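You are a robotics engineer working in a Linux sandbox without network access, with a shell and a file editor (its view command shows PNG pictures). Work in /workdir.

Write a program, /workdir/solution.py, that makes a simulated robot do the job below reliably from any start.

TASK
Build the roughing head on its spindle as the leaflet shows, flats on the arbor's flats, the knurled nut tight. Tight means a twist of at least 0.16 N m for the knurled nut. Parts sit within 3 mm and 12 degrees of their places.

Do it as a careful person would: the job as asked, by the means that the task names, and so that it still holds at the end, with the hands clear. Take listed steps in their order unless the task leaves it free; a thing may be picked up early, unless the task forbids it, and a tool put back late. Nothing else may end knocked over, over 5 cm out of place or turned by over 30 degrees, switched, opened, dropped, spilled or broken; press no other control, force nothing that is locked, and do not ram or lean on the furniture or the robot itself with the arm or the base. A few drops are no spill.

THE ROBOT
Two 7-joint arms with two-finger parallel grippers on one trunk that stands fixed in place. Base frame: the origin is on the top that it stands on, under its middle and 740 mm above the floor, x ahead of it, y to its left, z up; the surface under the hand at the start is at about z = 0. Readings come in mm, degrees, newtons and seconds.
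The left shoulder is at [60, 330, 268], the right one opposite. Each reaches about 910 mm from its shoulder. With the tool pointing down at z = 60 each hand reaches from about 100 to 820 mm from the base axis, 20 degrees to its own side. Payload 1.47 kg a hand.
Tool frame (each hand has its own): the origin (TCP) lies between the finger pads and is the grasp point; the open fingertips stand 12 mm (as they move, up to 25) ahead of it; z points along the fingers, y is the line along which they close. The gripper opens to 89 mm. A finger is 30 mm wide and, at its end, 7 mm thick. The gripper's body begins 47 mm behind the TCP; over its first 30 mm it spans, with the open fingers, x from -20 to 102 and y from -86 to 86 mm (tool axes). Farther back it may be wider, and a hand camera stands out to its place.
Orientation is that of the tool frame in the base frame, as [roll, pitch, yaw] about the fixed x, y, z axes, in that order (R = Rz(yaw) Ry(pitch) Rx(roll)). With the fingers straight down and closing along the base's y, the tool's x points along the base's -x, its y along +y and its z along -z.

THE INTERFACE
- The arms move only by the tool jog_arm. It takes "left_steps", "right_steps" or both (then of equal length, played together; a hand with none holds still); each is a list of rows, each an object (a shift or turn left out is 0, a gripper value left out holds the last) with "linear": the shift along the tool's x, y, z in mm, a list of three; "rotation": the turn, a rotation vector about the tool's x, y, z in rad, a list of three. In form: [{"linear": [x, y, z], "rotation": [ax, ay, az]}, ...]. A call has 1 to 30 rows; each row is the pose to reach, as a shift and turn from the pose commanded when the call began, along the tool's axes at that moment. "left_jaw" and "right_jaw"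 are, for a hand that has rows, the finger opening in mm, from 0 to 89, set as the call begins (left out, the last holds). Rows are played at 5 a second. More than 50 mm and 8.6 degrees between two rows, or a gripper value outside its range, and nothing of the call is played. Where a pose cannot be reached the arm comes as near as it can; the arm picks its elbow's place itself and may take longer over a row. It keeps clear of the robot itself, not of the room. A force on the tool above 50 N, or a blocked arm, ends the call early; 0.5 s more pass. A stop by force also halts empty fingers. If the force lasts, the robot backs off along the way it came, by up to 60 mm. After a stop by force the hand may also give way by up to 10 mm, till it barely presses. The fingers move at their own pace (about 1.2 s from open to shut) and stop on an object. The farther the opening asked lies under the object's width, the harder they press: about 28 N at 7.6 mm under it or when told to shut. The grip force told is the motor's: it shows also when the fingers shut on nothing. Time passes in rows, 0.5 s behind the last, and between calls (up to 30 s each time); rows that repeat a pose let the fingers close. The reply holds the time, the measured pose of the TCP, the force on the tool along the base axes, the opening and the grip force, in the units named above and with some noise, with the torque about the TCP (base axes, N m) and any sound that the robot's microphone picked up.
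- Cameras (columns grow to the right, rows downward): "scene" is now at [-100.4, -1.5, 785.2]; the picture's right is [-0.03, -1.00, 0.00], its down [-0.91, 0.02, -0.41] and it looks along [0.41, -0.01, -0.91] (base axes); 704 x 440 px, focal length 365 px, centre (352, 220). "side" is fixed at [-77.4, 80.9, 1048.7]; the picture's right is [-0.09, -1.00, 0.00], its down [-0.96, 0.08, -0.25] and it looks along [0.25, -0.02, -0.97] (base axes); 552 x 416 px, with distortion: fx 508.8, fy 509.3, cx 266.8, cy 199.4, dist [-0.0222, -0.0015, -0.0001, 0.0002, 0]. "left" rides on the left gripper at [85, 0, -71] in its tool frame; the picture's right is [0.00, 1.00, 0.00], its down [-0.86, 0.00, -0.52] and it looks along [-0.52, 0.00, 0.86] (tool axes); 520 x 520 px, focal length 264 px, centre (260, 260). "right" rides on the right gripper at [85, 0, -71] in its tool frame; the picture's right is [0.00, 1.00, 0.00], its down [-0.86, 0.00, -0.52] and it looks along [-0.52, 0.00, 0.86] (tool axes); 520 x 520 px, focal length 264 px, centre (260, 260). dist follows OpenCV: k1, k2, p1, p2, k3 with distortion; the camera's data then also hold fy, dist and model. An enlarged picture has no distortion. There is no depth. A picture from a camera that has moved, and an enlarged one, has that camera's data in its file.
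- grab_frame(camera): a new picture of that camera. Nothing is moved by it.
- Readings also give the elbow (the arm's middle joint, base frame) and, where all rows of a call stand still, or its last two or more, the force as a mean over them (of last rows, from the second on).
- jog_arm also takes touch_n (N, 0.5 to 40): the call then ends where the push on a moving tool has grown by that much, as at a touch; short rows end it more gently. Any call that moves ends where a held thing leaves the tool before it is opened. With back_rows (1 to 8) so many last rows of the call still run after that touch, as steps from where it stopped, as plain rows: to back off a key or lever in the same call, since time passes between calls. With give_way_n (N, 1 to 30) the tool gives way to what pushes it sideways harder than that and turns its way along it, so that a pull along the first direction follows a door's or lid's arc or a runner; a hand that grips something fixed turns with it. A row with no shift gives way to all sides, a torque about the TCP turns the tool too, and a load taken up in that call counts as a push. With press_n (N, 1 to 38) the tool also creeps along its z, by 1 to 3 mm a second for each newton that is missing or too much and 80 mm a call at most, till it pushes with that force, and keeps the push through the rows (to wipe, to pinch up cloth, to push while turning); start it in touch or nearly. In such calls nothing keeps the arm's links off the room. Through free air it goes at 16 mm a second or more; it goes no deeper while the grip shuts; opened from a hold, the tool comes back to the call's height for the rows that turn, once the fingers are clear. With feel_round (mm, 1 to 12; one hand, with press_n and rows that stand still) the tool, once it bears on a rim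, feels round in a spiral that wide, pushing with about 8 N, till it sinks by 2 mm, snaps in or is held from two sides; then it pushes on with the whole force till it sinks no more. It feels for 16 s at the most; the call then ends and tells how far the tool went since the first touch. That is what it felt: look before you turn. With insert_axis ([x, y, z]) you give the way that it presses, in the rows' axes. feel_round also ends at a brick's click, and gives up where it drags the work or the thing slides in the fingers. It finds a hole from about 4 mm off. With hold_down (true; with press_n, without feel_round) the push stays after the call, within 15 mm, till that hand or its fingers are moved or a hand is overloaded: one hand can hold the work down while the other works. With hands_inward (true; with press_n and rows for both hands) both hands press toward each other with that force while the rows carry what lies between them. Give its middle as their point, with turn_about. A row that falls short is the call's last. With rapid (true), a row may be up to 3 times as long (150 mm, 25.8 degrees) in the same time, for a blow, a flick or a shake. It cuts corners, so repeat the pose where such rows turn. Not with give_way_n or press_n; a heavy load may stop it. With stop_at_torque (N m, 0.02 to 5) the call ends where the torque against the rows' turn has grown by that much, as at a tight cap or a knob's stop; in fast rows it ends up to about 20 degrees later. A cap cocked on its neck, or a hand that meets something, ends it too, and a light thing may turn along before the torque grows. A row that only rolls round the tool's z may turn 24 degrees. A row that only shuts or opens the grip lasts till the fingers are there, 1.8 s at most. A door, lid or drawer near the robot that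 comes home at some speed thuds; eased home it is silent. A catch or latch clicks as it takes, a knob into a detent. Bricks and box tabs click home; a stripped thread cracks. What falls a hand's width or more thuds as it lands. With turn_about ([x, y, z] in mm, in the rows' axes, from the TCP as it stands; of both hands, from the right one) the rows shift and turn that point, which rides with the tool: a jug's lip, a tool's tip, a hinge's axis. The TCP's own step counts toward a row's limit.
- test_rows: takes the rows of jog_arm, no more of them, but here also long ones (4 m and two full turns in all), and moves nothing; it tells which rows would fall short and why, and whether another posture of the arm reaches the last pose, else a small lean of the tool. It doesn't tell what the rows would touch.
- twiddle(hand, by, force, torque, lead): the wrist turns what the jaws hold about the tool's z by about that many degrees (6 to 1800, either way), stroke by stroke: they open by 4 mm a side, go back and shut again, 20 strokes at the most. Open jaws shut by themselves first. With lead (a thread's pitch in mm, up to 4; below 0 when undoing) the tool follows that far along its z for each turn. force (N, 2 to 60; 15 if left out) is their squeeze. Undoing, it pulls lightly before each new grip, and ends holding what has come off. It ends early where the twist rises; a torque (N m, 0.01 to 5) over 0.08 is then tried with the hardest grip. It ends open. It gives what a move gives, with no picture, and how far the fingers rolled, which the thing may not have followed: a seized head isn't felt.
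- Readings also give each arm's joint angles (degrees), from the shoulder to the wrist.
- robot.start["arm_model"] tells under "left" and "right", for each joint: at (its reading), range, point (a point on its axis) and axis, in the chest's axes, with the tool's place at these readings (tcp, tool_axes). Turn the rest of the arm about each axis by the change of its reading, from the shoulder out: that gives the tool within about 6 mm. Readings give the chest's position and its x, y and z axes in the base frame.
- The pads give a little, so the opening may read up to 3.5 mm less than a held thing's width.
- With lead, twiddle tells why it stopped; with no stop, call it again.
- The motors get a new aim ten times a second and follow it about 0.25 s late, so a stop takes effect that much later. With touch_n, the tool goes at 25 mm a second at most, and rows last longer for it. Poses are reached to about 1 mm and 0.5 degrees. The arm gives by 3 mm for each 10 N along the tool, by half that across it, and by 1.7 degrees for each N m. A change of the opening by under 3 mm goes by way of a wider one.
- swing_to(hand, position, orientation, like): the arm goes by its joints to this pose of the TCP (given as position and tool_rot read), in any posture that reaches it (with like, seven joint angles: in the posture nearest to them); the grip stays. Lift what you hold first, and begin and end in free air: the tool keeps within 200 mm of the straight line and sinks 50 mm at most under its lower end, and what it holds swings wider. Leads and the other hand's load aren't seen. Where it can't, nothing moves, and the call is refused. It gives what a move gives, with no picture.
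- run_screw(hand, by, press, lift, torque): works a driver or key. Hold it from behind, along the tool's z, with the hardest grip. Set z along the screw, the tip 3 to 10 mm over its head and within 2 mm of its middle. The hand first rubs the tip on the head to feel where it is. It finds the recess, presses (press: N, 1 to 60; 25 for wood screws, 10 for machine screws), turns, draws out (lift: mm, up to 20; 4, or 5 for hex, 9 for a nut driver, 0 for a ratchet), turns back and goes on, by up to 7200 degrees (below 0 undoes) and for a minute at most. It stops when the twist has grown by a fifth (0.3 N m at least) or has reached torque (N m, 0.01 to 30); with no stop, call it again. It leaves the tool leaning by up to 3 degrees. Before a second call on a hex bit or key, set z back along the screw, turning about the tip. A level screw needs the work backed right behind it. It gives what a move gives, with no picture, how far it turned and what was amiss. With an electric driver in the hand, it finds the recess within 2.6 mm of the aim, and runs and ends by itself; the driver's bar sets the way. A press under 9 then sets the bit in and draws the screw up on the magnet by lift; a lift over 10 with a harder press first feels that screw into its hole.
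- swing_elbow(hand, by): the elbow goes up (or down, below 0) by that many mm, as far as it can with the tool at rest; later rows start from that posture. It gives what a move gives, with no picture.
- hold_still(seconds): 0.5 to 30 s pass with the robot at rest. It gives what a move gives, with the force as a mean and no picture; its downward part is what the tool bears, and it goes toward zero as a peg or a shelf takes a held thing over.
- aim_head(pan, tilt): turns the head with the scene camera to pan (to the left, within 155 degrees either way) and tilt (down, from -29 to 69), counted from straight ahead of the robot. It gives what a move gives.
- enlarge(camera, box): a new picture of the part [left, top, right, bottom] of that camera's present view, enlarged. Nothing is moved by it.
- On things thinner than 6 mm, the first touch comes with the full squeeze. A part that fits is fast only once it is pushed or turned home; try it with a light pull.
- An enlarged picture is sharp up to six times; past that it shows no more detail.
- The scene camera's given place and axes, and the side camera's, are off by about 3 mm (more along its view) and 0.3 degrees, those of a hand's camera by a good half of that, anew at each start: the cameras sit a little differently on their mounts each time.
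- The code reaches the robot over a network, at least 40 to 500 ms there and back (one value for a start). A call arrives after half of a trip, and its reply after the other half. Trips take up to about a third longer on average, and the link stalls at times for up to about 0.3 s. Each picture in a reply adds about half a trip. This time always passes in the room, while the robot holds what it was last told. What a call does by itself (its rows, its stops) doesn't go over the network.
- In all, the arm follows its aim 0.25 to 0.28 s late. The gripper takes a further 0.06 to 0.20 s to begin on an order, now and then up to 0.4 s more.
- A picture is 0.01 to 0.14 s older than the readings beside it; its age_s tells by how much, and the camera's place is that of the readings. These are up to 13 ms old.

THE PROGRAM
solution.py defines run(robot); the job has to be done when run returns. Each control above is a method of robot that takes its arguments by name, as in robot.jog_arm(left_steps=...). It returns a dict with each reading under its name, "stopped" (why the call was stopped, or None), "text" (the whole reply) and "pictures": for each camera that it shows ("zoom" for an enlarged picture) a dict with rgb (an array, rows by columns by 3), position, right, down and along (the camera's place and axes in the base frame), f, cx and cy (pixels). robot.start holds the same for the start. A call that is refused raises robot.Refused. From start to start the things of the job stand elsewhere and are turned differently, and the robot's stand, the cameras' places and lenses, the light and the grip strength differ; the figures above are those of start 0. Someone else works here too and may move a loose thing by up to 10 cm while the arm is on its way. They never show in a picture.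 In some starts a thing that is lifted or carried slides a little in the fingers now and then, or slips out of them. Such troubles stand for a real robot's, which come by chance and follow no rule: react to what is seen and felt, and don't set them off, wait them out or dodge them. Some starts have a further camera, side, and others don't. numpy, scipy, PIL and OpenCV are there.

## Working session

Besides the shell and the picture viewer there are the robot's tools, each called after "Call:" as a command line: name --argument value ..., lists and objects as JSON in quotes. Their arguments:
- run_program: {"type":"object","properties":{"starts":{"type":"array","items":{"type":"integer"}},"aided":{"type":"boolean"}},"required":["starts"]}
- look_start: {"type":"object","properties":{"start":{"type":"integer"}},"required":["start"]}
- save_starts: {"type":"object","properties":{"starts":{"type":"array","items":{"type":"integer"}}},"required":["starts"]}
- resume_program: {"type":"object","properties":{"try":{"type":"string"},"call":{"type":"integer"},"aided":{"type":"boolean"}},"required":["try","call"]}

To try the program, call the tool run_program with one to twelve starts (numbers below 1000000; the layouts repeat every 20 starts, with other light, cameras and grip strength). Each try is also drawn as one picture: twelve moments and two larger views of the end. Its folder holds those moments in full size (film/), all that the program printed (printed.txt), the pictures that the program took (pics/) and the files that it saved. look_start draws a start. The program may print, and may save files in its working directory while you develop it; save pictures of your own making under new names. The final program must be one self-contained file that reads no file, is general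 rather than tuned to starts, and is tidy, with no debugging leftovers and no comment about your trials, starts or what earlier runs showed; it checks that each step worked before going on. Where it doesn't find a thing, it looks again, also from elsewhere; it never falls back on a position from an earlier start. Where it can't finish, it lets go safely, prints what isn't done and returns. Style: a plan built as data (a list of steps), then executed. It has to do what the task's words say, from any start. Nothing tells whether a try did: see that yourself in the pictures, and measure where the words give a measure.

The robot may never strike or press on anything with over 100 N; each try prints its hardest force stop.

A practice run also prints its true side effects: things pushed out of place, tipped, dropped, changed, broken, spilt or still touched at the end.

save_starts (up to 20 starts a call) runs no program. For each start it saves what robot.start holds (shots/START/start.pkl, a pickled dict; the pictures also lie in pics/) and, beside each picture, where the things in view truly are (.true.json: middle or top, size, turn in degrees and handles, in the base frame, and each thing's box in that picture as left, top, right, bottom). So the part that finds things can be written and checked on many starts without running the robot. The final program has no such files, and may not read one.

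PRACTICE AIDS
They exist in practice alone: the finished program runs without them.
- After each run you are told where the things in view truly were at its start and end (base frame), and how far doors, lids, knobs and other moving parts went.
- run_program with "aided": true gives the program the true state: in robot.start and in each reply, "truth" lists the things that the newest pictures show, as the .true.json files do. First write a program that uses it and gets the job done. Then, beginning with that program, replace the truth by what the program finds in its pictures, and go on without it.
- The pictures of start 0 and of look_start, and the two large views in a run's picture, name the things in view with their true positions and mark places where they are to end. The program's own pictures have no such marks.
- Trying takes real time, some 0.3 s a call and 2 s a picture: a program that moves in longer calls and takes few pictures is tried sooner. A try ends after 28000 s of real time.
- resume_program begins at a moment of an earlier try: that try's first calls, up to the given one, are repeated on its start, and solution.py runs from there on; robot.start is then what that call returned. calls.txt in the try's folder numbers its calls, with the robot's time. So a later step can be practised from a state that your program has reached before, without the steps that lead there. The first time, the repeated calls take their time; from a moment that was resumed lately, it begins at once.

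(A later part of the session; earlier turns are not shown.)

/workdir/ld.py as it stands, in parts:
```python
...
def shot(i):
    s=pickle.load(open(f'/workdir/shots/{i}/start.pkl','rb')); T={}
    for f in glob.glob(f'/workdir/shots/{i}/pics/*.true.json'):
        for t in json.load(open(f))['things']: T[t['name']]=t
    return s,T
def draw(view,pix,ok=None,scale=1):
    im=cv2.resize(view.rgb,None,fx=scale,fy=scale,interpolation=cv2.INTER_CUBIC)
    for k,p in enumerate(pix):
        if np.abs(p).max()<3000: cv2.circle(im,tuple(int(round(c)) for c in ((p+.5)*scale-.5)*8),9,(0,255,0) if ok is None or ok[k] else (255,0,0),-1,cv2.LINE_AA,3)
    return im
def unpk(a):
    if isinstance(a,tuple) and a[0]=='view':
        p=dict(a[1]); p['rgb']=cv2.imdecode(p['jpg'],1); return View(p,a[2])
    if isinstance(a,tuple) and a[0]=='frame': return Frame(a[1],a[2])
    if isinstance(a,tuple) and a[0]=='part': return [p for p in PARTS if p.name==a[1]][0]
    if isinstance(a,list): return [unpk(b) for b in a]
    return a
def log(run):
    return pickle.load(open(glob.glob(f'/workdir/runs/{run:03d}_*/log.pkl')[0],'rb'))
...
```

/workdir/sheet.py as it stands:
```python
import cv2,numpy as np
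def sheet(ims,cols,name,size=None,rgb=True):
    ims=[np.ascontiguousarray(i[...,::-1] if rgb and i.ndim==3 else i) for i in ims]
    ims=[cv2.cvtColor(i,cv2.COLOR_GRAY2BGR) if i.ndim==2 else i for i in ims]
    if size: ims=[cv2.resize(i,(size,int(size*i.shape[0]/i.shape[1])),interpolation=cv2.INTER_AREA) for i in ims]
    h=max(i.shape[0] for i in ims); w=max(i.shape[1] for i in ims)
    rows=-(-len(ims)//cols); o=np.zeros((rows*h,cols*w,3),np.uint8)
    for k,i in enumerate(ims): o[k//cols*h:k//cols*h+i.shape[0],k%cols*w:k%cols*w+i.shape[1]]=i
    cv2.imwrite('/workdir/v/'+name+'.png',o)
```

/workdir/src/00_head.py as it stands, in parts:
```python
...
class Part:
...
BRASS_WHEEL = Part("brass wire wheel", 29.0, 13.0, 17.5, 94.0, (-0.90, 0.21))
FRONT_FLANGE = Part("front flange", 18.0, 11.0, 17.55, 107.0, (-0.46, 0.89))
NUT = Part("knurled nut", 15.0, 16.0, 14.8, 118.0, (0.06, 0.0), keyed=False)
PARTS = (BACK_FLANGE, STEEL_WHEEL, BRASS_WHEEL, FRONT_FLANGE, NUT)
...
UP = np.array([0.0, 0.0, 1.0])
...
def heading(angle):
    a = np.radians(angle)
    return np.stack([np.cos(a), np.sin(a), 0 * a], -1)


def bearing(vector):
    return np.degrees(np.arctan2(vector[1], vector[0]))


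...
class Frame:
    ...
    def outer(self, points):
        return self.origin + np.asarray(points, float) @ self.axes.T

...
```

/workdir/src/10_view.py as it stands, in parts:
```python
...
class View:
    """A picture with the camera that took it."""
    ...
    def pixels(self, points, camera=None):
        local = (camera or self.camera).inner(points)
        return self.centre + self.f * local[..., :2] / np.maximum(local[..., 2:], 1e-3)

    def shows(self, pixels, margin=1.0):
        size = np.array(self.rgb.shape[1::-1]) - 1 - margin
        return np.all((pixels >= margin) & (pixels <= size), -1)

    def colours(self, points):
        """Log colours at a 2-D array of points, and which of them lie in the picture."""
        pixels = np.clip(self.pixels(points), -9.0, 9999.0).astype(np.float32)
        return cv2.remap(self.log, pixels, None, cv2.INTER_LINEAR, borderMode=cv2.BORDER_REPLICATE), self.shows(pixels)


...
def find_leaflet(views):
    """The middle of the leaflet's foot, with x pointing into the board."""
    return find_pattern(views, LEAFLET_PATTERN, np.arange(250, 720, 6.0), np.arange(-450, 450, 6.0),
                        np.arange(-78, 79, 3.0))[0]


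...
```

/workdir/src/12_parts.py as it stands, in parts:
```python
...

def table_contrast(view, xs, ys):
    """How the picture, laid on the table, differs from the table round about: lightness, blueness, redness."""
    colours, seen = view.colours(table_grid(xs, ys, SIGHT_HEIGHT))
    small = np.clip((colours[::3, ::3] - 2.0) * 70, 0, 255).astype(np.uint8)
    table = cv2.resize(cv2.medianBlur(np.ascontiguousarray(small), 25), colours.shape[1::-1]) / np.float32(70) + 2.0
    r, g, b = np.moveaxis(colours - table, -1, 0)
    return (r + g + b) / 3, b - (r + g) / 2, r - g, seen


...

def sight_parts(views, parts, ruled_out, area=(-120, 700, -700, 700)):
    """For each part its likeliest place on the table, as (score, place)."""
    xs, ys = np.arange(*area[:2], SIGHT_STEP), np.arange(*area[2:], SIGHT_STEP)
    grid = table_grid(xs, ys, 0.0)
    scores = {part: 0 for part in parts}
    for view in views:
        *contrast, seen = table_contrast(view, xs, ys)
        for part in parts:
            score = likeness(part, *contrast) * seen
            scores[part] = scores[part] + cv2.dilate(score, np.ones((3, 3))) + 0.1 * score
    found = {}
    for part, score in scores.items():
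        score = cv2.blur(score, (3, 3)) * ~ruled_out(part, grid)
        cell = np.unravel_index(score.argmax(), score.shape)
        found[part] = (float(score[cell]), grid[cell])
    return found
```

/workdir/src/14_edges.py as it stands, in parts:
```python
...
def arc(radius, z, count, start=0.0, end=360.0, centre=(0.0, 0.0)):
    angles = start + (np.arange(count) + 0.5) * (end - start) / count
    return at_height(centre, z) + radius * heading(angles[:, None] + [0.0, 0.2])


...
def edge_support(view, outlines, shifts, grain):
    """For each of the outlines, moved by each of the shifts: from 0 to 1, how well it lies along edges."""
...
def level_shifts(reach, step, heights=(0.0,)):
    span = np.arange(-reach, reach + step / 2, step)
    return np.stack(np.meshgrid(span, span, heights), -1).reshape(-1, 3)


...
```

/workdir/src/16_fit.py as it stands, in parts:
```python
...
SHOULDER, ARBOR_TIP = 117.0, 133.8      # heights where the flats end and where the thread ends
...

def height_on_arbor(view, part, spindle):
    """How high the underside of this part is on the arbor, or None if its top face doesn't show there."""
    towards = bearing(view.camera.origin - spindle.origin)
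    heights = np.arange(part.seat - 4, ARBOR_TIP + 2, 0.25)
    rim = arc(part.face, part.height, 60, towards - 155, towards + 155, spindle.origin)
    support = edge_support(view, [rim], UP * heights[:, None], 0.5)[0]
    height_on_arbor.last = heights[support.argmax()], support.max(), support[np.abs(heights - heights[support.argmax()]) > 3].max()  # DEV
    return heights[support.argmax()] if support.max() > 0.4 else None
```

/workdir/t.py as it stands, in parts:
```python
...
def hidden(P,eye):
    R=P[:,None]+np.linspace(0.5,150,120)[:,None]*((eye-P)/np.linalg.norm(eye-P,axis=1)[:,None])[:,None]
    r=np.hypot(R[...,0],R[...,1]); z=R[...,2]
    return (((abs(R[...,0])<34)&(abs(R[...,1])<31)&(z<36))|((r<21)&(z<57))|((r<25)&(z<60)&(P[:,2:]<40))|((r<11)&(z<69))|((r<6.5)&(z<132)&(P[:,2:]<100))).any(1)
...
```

```bash
cd /workdir; cut -c1-220 runs/014_start0/printed.txt | sed -n '150,230p'; sed -n '17,30p' runs/014_start2/printed.txt | cut -c1-200
```

```text
   grasp right yaw -72 lean 0 [192.2   0.6  11. ]
  267.9 r n16 jaw=56 [191.4 -0.7 186.1] tw-140 e[-0.8 -1.3 1.1] F[0 0 1] T0.00 o55.4
   SIGHT#22 front 1.06 [190.2   0.6]
  269.3 r n3 [190.1 0.3 75. ] tw-140 e[-0.1 -0.3 -0.6] F[0 0 -1] T0.00 o55.4
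   FIT#23 front flange [191.72   0.61  12.44] yaw 17.6 tilt [-0.62  0.43] met 0.98 0.94 sup 1.70 
> grip front flange  
  272.8 r n7 touch=7 [191.5 1.6 25.5] tw-140 e[0.1 0.1 -0.1] F[0 0 0] T-0.02 o55.4
  274.6 r n3 jaw=24 [191.4 1.7 25.5] tw-140 e[-0.1 0.1 0. ] F[0 0 1] T0.02 o35.8
  276.8 r n4 [191. 1.7 183.5] tw-140 e[-0.5 0.3 -1.5] F[0 0 -1] T0.00 o35.8
  279.9 r n12 [190.5 101.8 185.9] tw-73 e[1.1 1.1 0.6] F[0 0 -1] T0.01 o35.8
   FIT#24 front flange [191.62 102.13 165.49] yaw 90.1 tilt [-0.36 -0.91] met 0.94 0.81 sup 1.56 
   held [ 1.22  0.62 20.21] was [ 0.27  0.03 14.5 ] dyaw 0.3 tilt [-0.37  0.6 ]
  281.2 r n1 [187.6 102.1 169.4] tw-73 e[-1. 0.6 0.4] F[0 0 -1] T0.03 o35.8
  282.1 r n1 [188.9 100.4 168.1] tw-73 e[0.3 -1.1 0.1] F[0 0 0] T-0.01 o35.8
  282.9 r n1 [189.2 101.7 168.2] tw-74 e[0.6 0.2 0.2] F[1 0 -1] T-0.01 o35.8
  283.7 r n1 [189.2 101.9 166.9] tw-73 e[0.6 0.4 -1.1] F[0 0 0] T-0.02 o35.8
  286.9 r n13 touch=5 [188.3 100.6 144. ] tw-74 e[-0.3 -0.9 1.8] F[4 0 1] T0.01 o35.8
  288.7 r n6 press=8 [188.3 100.9 139. ] tw-74 e[0. 0.3 -5. ] F[1 -3 8] T0.04 o35.8
  290.7 r n3 jaw=52 [188.3 100.9 139.1] tw-74 e[0. 0. 0.1] F[0 0 -1] T-0.02 o51.7
  291.7 r n2 [186.5 101.3 183.1] tw-74 e[-2. 0. -1.9] F[1 0 1] T-0.03 o51.7
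   HEIGHT#25 front flange 108.25 [108.25   0.57   0.28]
> screw_on
   grasp right yaw 63 lean 0 [ 168. -122.   16.]
  296.3 r n10 jaw=50 [169.5 -121.3 182.5] tw0 e[1.5 0.7 -2.5] F[-1 1 0] T-0.02 o49.7
   SIGHT#26 knurl 0.92 [ 168. -122.]
  298.0 r n3 [166.6 -120.3 75.9] tw-0 e[-1.4 1.7 -2.2] F[0 -1 -1] T-0.01 o49.7
   FIT#27 knurled nut [ 165.6  -121.96   17.3 ] yaw 0.1 tilt [-0.2  -0.21] met 0.96 1.00 sup 1.65 
> grip knurled nut  
  301.3 r n6 touch=7 [166.3 -124.6 31. ] tw-0 e[1.1 -1.9 2.9] F[0 1 0] T0.03 o49.7
  302.1 r n1 [164.9 -121.8 28.1] tw-0 e[-0.3 0.9 0. ] F[0 0 0] T0.00 o49.7
  302.9 r n1 [165.8 -123.6 27.8] tw-0 e[0.6 -0.9 -0.3] F[0 0 0] T0.02 o49.7
  303.7 r n1 [164.9 -122.3 28.1] tw-1 e[-0.3 0.4 0. ] F[0 0 0] T-0.01 o49.7
  305.5 r n3 jaw=18 [164.9 -122.3 28.1] tw-0 e[0. 0. 0.] F[1 0 0] T0.01 o27.6
  306.9 r n4 [166. -121.2 186.7] tw-0 e[0.4 0.9 1.7] F[0 0 0] T0.00 o27.6
  310.4 r n13 [188.3 99.9 186.3] tw70 e[-0.9 -0.5 -1.6] F[-1 0 -1] T0.00 o27.6
   FIT#28 knurled nut [188.68 100.13 170.68] yaw 80.5 tilt [ 0.3  -0.15] met 0.81 1.00 sup 1.46 
   held [-0.32  0.45 15.63] was [-0.21  0.52 12.1 ] dyaw 0.1 tilt [-0.27 -0.12]
  311.6 r n1 [189.2 100.1 168.9] tw70 e[0.1 -0.5 -0.5] F[-1 0 -1] T-0.03 o27.6
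  312.4 r n1 [189.4 99.1 168.2] tw70 e[0.3 -1.5 -0.2] F[0 -1 -1] T-0.03 o27.6
  313.2 r n1 [188.1 101.7 168.7] tw70 e[-1. 1.1 0.3] F[0 0 0] T0.00 o27.6
  314.1 r n1 [189.8 100.8 168.4] tw70 e[0.7 0.2 -0. ] F[-1 0 0] T0.02 o27.6
  316.2 r n10 touch=5 [190. 99.8 158.2] tw70 e[0.9 -0.8 8.6] F[0 0 1] T-0.02 o27.6 STOP 8: TOUCH
  317.9 r n5 press=5 [190.1 99.9 158.2] tw70 e[0.1 0.1 0. ] F[0 -4 4] T0.04 o27.6
nut at 126.57148156467733
  322.6 r n20 press=5 [190. 100.1 157.7] tw-70 e[-0. -1. -0.5] F[-2 -6 6] T0.04 o27.6
nut at 126.07224497110744
  324.6 r n3 jaw=46 [190. 100.1 157.7] tw-70 e[0. 0. 0.] F[-1 0 0] T-0.04 o45.9
  325.4 r n1 [190.9 101.1 184. ] tw-70 e[0.7 1. -1. ] F[1 1 0] T-0.02 o45.9
   HEIGHT#29 knurled nut 126.5 [126.5    0.55   0.47]
  329.9 r n18 [189.9 102.3 184.7] tw45 e[0.2 1.6 -0.3] F[0 0 0] T0.02 o45.9
  330.8 r n1 [189.4 101.9 155.1] tw45 e[-0.3 1.2 0.5] F[1 0 0] T0.02 o45.9
  331.6 r n1 [189.5 99.8 153.9] tw45 e[-0.2 -0.9 -0.7] F[-1 0 1] T-0.01 o45.9
  332.4 r n1 [189.4 100. 155.2] tw45 e[-0.3 -0.7 0.6] F[0 0 0] T0.01 o45.9
  333.2 r n1 [189.7 101. 154.7] tw45 e[0. 0.3 0.1] F[0 -1 0] T0.00 o45.9
  398.9 r twidd n0 by=1800 force=15 torqu=0.28 lead=1.25 [189.7 100. 150.7] tw-155 F[0 0 0] T0.02 o45.2 fingers rolled: 1100.0 strokes: 7
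   HEIGHT#30 knurled nut None [122.25   0.32   0.18]
  462.1 r twidd n0 by=1800 force=15 torqu=0.28 lead=1.25 [190. 99.7 147.3] tw-145 F[0 0 0] T-0.02 o45.2 fingers rolled: 890.0 strokes: 6
   HEIGHT#31 knurled nut 119.25 [119.25   0.58   0.14]
  487.9 r twidd n0 by=1800 force=15 torqu=0.28 lead=1.25 [190. 100.3 146.8] tw26 F[0 0 0] T0.01 o45.2 the twist at the wrist rose to the torque asked for fingers rolled: 55.0 strokes: 2
   HEIGHT#32 knurled nut 119.75 [119.75   0.5    0.12]
  489.5 r n3 jaw=50 [190. 100.3 146.7] tw26 e[0. 0. -0.1] F[0 0 0] T0.05 o50.1
  490.3 r n1 [189.1 100.1 184.7] tw26 e[-0.9 0. -0.3] F[-1 0 0] T-0.01 o50.1
   HEIGHT#33 knurled nut 119.25 [119.25   0.44   0.14]
  496.0 r n24 [219. -484.7 484.8] tw0 e[3.6 1. 0.6] F[0 0 -1] T-0.02 o50.1
  496.8 r n1 [214.8 -514.9 500.7] tw0 e[0.6 -0.9 0.7] F[0 0 1] T0.03 o50.1
cpu 42.088972091
   grasp right yaw 42 lean 0 [372. -52.  11.]
  43.5 r n17 jaw=64 [372.5 -52.5 184.3] tw-0 e[0.5 -0.5 -0.7] F[1 0 0] T0.02 o64.0
   SIGHT#3 back  1.09 [374. -52.]
  45.0 r n3 [373.4 -52.3 74.3] tw0 e[-0.6 -0.3 -0.5] F[0 0 0] T0.02 o64.0
   FIT#4 back flange [372.81 -53.32  11.22] yaw 87.0 tilt [-0.32  0.5 ] met 0.94 1.00 sup 1.72 
> grip back flange  
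  48.4 r n7 touch=7 [373.5 -52.3 31.3] tw0 e[0.8 1.1 6.5] F[0 1 2] T0.02 o64.0 STOP 7: TOUCH
SETBACK the fingers met something over the back flange
> recover
  50.0 r n3 jaw=88 [373.7 -52.3 30.4] tw0 e[0.2 0. -0.9] F[0 0 0] T0.02 o88.0
  51.3 r n4 [373.7 -54.1 184.8] tw1 e[0.4 -1.4 -0.2] F[1 0 0] T0.00 o88.0
> seat back flange
   grasp right yaw 42 lean 0 [372.71 -53.41  11.  ]
  54.7 r n1 jaw=64 [373.2 -53.1 185.3] tw-0 e[0.5 0.3 0.3] F[0 0 -1] T0.01 o64.0
```

```bash
cd /workdir; cat > t8.py <<'E'
from ld import *
ims=[]
for f in sorted(glob.glob('runs/014_*/log.pkl')):
    L=pickle.load(open(f,'rb'))
    for k,e in enumerate(L):
        if e[0]=='height':
            v,p,s=unpk(e[1]); r=height_on_arbor(v,p,s); h=height_on_arbor.last[0]
            o=arc(p.face,p.height+h,60,0,360,s.origin)
            ims.append(draw(v,v.pixels(o)[:,0])); print(f,k,p.name,r,height_on_arbor.last,v.rgb.shape)
sheet(ims,4,'h',400)
E
python t8.py
```

```text
runs/014_start0/log.pkl 8 back flange 70.25 (np.float64(70.25), np.float64(0.7561660415731236), np.float64(0.3695997632680811)) (520, 520, 3)
runs/014_start0/log.pkl 12 steel wire wheel 80.5 (np.float64(80.5), np.float64(0.44383736008129093), np.float64(0.2178262740679044)) (520, 520, 3)
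runs/014_start0/log.pkl 16 brass wire wheel 94.25 (np.float64(94.25), np.float64(0.4417017769921066), np.float64(0.16502965403979594)) (520, 520, 3)
runs/014_start0/log.pkl 25 front flange 108.25 (np.float64(108.25), np.float64(0.5743463769870758), np.float64(0.2807415356618998)) (520, 520, 3)
runs/014_start0/log.pkl 29 knurled nut 126.5 (np.float64(126.5), np.float64(0.5457928819291366), np.float64(0.47479025873771524)) (520, 520, 3)
runs/014_start0/log.pkl 30 knurled nut None (np.float64(122.25), np.float64(0.32240712307966085), np.float64(0.1754484683873896)) (520, 520, 3)
runs/014_start0/log.pkl 31 knurled nut 119.25 (np.float64(119.25), np.float64(0.5791270273306426), np.float64(0.1429624599619181)) (520, 520, 3)
runs/014_start0/log.pkl 32 knurled nut 119.75 (np.float64(119.75), np.float64(0.4957451751910052), np.float64(0.12421677054209651)) (520, 520, 3)
runs/014_start0/log.pkl 33 knurled nut 119.25 (np.float64(119.25), np.float64(0.440713139005859), np.float64(0.1413329888676774)) (520, 520, 3)
runs/014_start2/log.pkl 9 back flange 70.5 (np.float64(70.5), np.float64(0.764598242298889), np.float64(0.40453651508822563)) (520, 520, 3)
runs/014_start2/log.pkl 13 steel wire wheel 80.75 (np.float64(80.75), np.float64(0.582236338337326), np.float64(0.2880887233421107)) (520, 520, 3)
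runs/014_start2/log.pkl 17 brass wire wheel None (np.float64(94.5), np.float64(0.3324331456996336), np.float64(0.22901339230504408)) (520, 520, 3)
```

View /workdir/v/h.png

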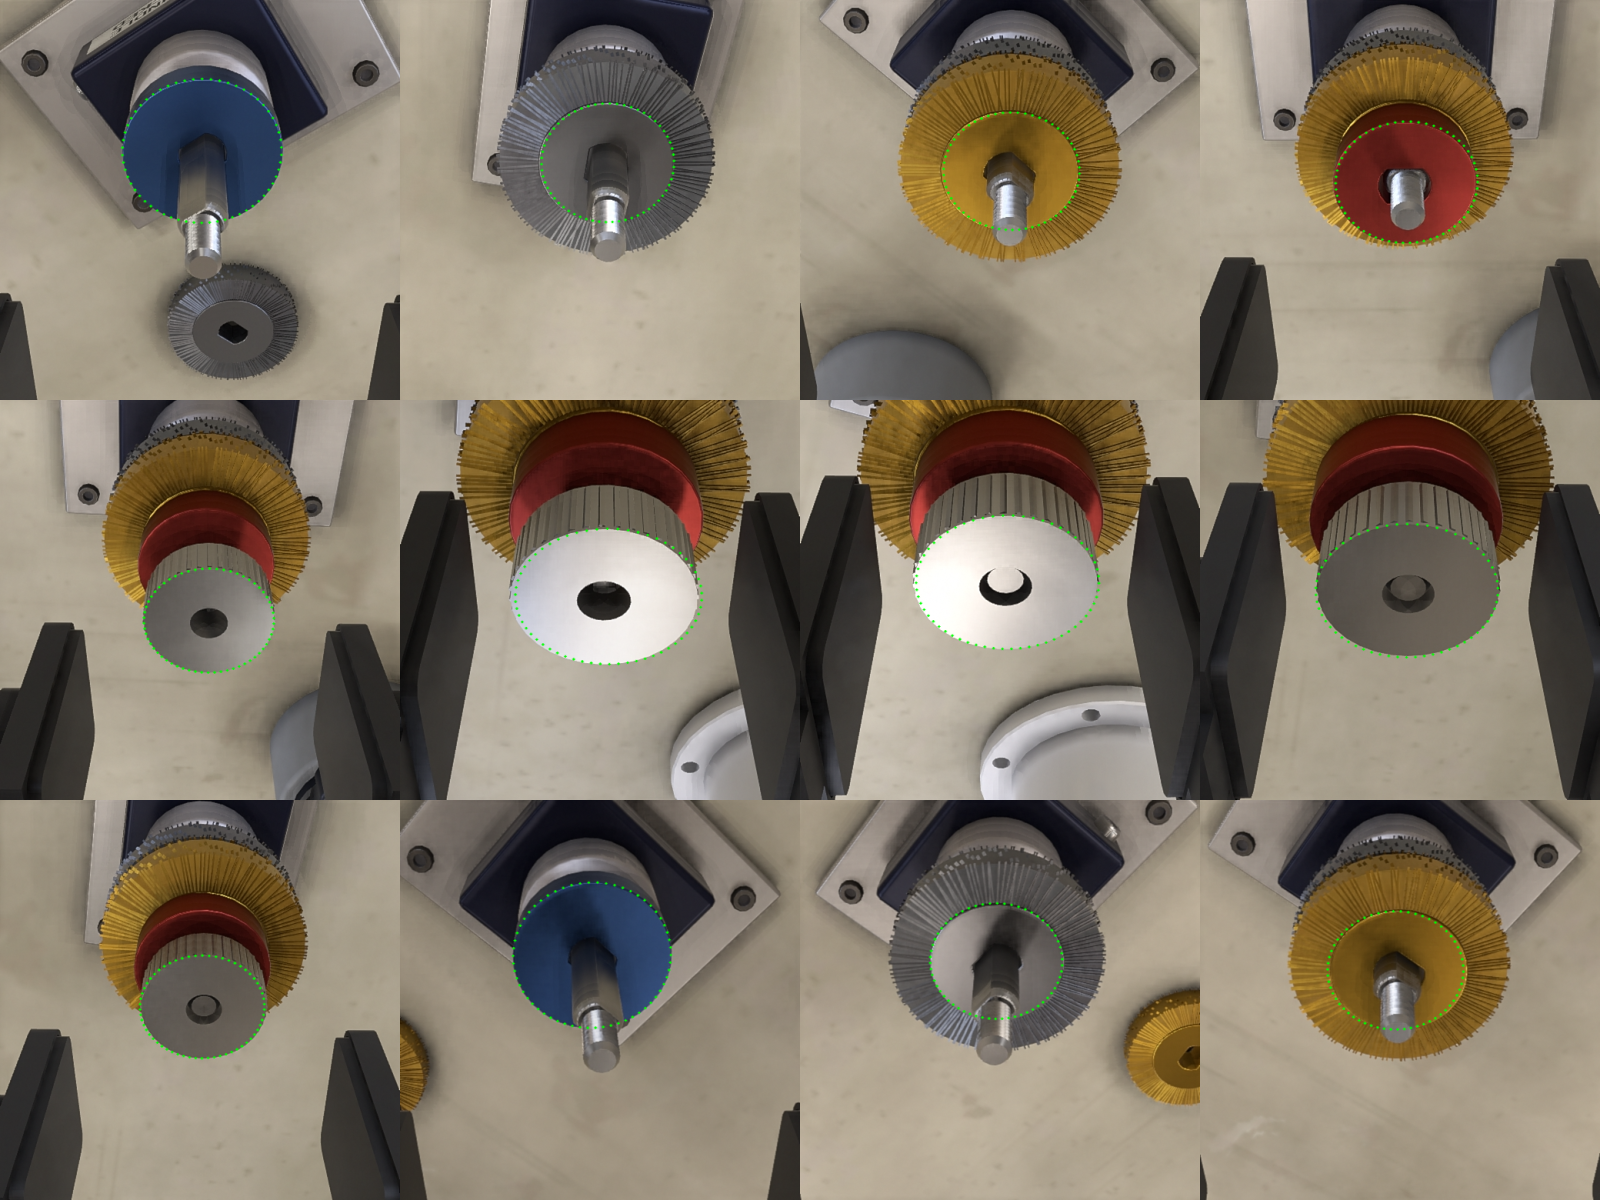

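```bash
cd /workdir; cat > t9.py <<'E'
from ld import *
ims=[]; names=set()
for i in range(20):
    s,T=shot(i); names|=set(T)
    v=View(s['pictures']['scene']); sc,L=find_leaflet([v,View(s['pictures']['left']),View(s['pictures']['right'])])
    a,u=np.meshgrid(np.linspace(-215,215,400),np.linspace(300,0,280))
    P=L.outer(np.stack([u*np.sin(np.radians(28)),-a,u*np.cos(np.radians(28))],-1))
    best=max([View(s['pictures'][n]) for n in ('scene','left','right')],key=lambda v:v.shows(v.pixels(P)).mean()*v.f/np.linalg.norm(v.camera.origin-L.origin)*(v.shows(v.pixels(P)).mean()>.9)+1e-3*v.shows(v.pixels(P)).mean())
    ims.append(cv2.remap(best.rgb,best.pixels(P).astype(np.float32),None,cv2.INTER_CUBIC))
print(names); print(shot(0)[1])
cv2.imwrite('v/leafs.png',np.vstack([np.hstack(ims[k:k+4]) for k in range(0,20,4)])[...,::-1])
E
python t9.py | cut -c1-2500; ls v | head -80
```

```text
{'steel wire wheel', 'knurled nut', 'front flange', 'parts bin', 'brass wire wheel', 'leaflet', 'back flange'}
{'back flange': {'name': 'back flange', 'centre': [139.0, 224.0, 6.0], 'size': [44.0, 44.0, 11.0], 'yaw': -109.0, 'tilt': 0, 'foot_top_z': [0.0, 11.0]}, 'steel wire wheel': {'name': 'steel wire wheel', 'centre': [299.0, 47.0, 7.0], 'size': [58.0, 58.0, 13.0], 'yaw': -162.0, 'tilt': 0, 'foot_top_z': [0.0, 13.0], 'box': [45, 110, 94, 157]}, 'brass wire wheel': {'name': 'brass wire wheel', 'centre': [275.0, 293.0, 7.0], 'size': [58.0, 58.0, 13.0], 'yaw': -64.0, 'tilt': 0, 'foot_top_z': [0.0, 13.0], 'box': [225, 89, 269, 139]}, 'front flange': {'name': 'front flange', 'centre': [51.0, -160.0, 6.0], 'size': [36.0, 36.0, 11.0], 'yaw': 101.0, 'tilt': 0, 'foot_top_z': [0.0, 11.0]}, 'knurled nut': {'name': 'knurled nut', 'centre': [166.0, -123.0, 8.0], 'size': [30.0, 30.0, 16.0], 'yaw': 132.0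, 'tilt': 0, 'foot_top_z': [0.0, 16.0]}, 'leaflet': {'name': 'leaflet', 'centre': [497.0, 119.0, 133.0], 'size': [420.0, 193.0, 265.0], 'yaw': -91.0, 'tilt': 0, 'foot_top_z': [0.0, 265.0], 'box': [0, 203, 277, 431]}}
a.png
b.png
fix0.pkl
fix1.pkl
fix10.pkl
fix11.pkl
fix12.pkl
fix13.pkl
fix14.pkl
fix15.pkl
fix16.pkl
fix17.pkl
fix18.pkl
fix19.pkl
fix2.pkl
fix3.pkl
fix4.pkl
fix5.pkl
fix6.pkl
fix7.pkl
fix8.pkl
fix9.pkl
h.png
leafs.png
scenes0.png
scenes1.png
scenes2.png
scenes3.png
```

View /workdir/v/leafs.png

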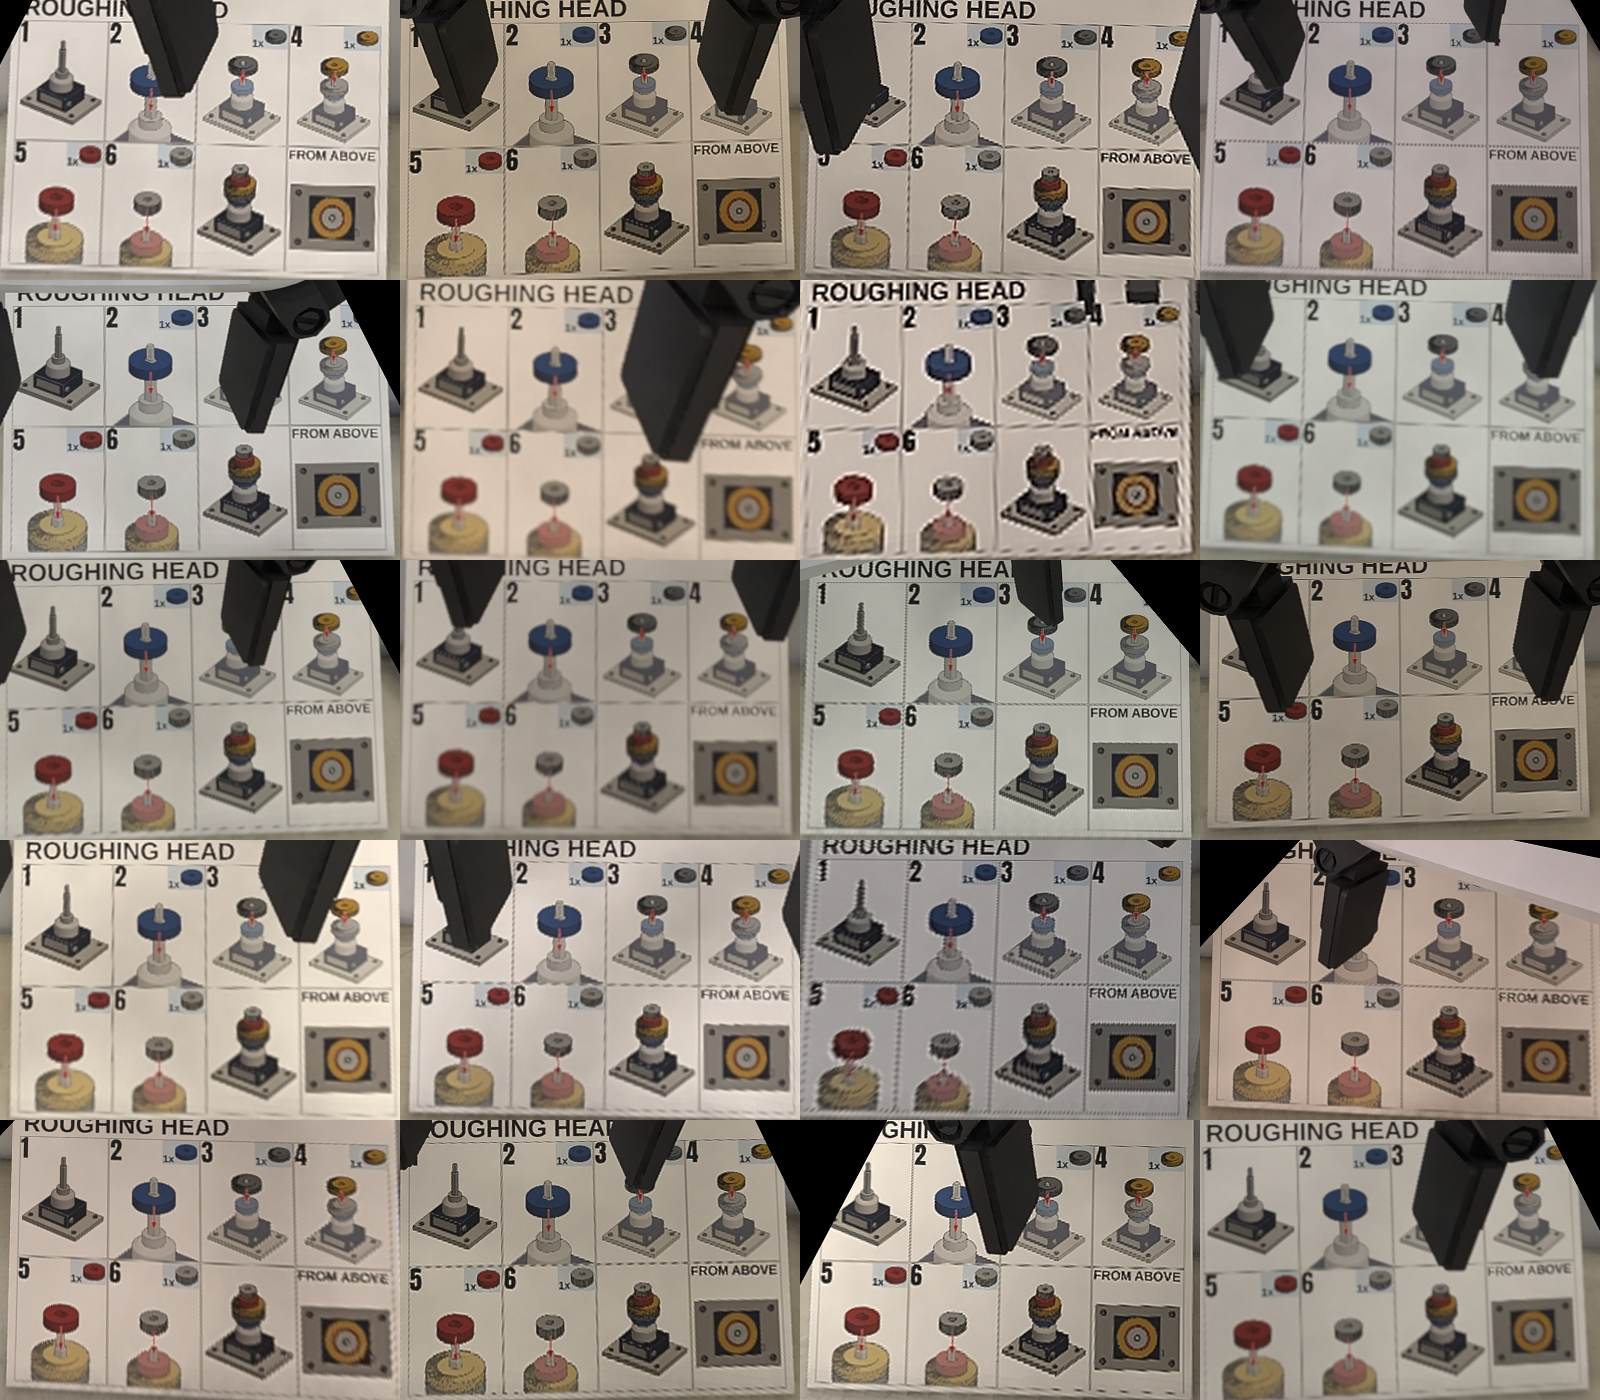

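```bash
cd /workdir; cp -r src src_v1; python - <<'E'
import re
def sub(path, old, new, count=1):
    s=open(path).read(); assert old in s, (path, old[:60]); open(path,'w').write(s.replace(old,new,count))
def between(path, a, b, new):
    s=open(path).read(); i=s.index(a); j=s.index(b,i) if b else len(s); open(path,'w').write(s[:i]+new+s[j:])

sub('src/00_head.py','NUT = Part("knurled nut", 15.0, 16.0, 14.8, 118.0,','NUT = Part("knurled nut", 15.0, 16.0, 14.8, 119.0,')
sub('src/00_head.py','17.55, 107.0,','17.55, 107.5,')

sub('src/12_parts.py','''def table_contrast(view, xs, ys):''','''def shades(colours):
    """Lightness, blueness and redness of log colours."""
    r, g, b = np.moveaxis(colours, -1, 0)
    return (r + g + b) / 3, b - (r + g) / 2, r - g


def table_contrast(view, xs, ys):''')
sub('src/12_parts.py','''differs from the table round about: lightness, blueness, redness."""''','''differs from the table round about, and where it shows the table."""''')
sub('src/12_parts.py','''    r, g, b = np.moveaxis(colours - table, -1, 0)
    return (r + g + b) / 3, b - (r + g) / 2, r - g, seen
''','''    return shades(colours - table), seen
''')
sub('src/12_parts.py','def sight_parts(views, parts, ruled_out, area','def sight_parts(views, parts, ruled_out, hidden, area')
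sub('src/12_parts.py','''        *contrast, seen = table_contrast(view, xs, ys)
''','''        contrast, seen = table_contrast(view, xs, ys)
        seen &= ~hidden(view, grid)
''')

between('src/16_fit.py','def height_on_arbor',None,'''def height_on_arbor(views, part, spindle):
    """How high the underside of this part is on the arbor, or None if its top face doesn't show there."""
    heights = np.arange(part.seat - 4, ARBOR_TIP + 2, 0.25)
    shifts = level_shifts(0.5, 0.5, heights)
    edges = tinted = 0
    for view in views:
        towards = bearing(view.camera.origin - spindle.origin)
        rim = arc(part.face, part.height, 60, towards - 155, towards + 155, spindle.origin)
        edges += edge_support(view, [rim], shifts, 0.5)[0].reshape(-1, len(heights)).max(0) / len(views)
        face = arc(part.face - 3, part.height, 24, towards - 140, towards + 140, spindle.origin)[:, 0]
        _, blue, red = shades(view.colours(face + UP * heights[:, None, None])[0] - np.median(view.log, (0, 1)))
        tinted += (np.hypot(blue - part.tint[0], red - part.tint[1]) < 0.3 + 0.3 * np.hypot(*part.tint)).mean(1) / len(views)
    best = (edges * (tinted > 0.7)).argmax()
    height_on_arbor.last = heights[best], edges[best], edges[np.abs(heights - heights[best]) > 3].max(), tinted[best], tinted.max()  # DEV
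    return heights[best] if tinted[best] > 0.7 else None
''')
E
cat > t8.py <<'E'
from ld import *
for f in sorted(glob.glob('runs/014_*/log.pkl')):
    L=pickle.load(open(f,'rb'))
    for k,e in enumerate(L):
        if e[0]=='height':
            v,p,s=unpk(e[1]); r=height_on_arbor([v],p,s); out=[k,p.name[:5],r,np.array(height_on_arbor.last)]
            for q in PARTS[PARTS.index(p)+1:][:1]:
                out+=['| next',height_on_arbor([v],q,s),np.array(height_on_arbor.last)]
            print(*out)
E
python t8.py
```

```text
8 back  72.0 [72.    0.77  0.73  1.    1.  ] | next 129.25 [129.25   0.13   0.19   1.     1.  ]
12 steel 81.75 [81.75  0.56  0.43  1.    1.  ] | next None [90.    0.07  0.11  0.    0.  ]
16 brass 94.75 [94.75  0.62  0.4   1.    1.  ] | next None [103.5    0.1    0.13   0.     0.  ]
25 front 108.25 [108.25   0.75   0.36   1.     1.  ] | next 135.0 [135.     0.07   0.14   0.75   0.75]
29 knurl 126.5 [126.5    0.55   0.49   1.     1.  ]
30 knurl 122.0 [122.     0.7    0.17   1.     1.  ]
31 knurl 119.5 [119.5    0.67   0.15   1.     1.  ]
32 knurl 119.25 [119.25   0.55   0.14   1.     1.  ]
33 knurl 119.75 [119.75   0.54   0.19   1.     1.  ]
9 back  70.5 [70.5   0.76  0.59  1.    1.  ] | next 130.0 [130.     0.05   0.2    1.     1.  ]
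13 steel 82.5 [82.5   0.66  0.5   1.    1.  ] | next None [90.    0.08  0.13  0.    0.  ]
17 brass 95.0 [95.    0.59  0.33  1.    1.  ] | next None [103.5    0.12   0.14   0.     0.  ]
```

```bash
cd /workdir; cat > ed.py <<'E'
def sub(path, old, new, count=1):
    path='/workdir/src/'+path if path[0].isdigit() else path
    s=open(path).read(); assert old in s, (path, old[:60]); open(path,'w').write(s.replace(old,new,count))
def between(path, a, b, new):
    path='/workdir/src/'+path if path[0].isdigit() else path
    s=open(path).read(); i=s.index(a); j=s.index(b,i) if b else len(s); open(path,'w').write(s[:i]+new+s[j:])
E
python - <<'E'
from ed import *
between('16_fit.py','def height_on_arbor',None,'''def height_on_arbor(view, part, spindle):
    """How high the underside of this part is on the arbor, or None if its top face doesn't show there."""
    towards = bearing(view.camera.origin - spindle.origin)
    heights = np.arange(part.seat - 4, ARBOR_TIP + 2, 0.25)
    rims = [arc(part.face, part.height, 60, towards - 155, towards + 155, spindle.origin + play * heading(towards + 90))
            for play in (-0.8, -0.4, 0.0, 0.4, 0.8)]
    face = arc(part.face - 3, part.height, 24, towards - 140, towards + 140, spindle.origin)[:, 0]
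    _, blue, red = shades(view.colours(face + UP * heights[:, None, None])[0] - np.median(view.log, (0, 1)))
    tinted = np.hypot(blue - part.tint[0], red - part.tint[1]) < 0.3 + 0.3 * np.hypot(*part.tint)
    support = edge_support(view, rims, UP * heights[:, None], 0.5).max(0) * (tinted.mean(1) > 0.7)
    height_on_arbor.last = heights[support.argmax()], support.max(), support[np.abs(heights - heights[support.argmax()]) > 3].max()  # DEV
    return heights[support.argmax()] if support.max() > 0.2 else None
''')
E
sed -i 's/\[v\],/v,/g' t8.py; python t8.py
```

```text
8 back  70.25 [70.25  0.76  0.37] | next None [129.5    0.13   0.12]
12 steel 80.25 [80.25  0.53  0.23] | next None [90.  0.  0.]
16 brass 94.0 [94.    0.63  0.24] | next None [103.5   0.    0. ]
25 front 108.25 [108.25   0.73   0.28] | next None [135.75   0.06   0.  ]
29 knurl 126.5 [126.5    0.55   0.47]
30 knurl 122.25 [122.25   0.74   0.17]
31 knurl 119.25 [119.25   0.7    0.15]
32 knurl 119.75 [119.75   0.52   0.15]
33 knurl 119.25 [119.25   0.53   0.15]
9 back  70.5 [70.5   0.76  0.43] | next None [108.     0.05   0.05]
13 steel 81.5 [81.5   0.66  0.24] | next None [90.  0.  0.]
17 brass 94.75 [94.75  0.6   0.25] | next None [103.5   0.    0. ]
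```

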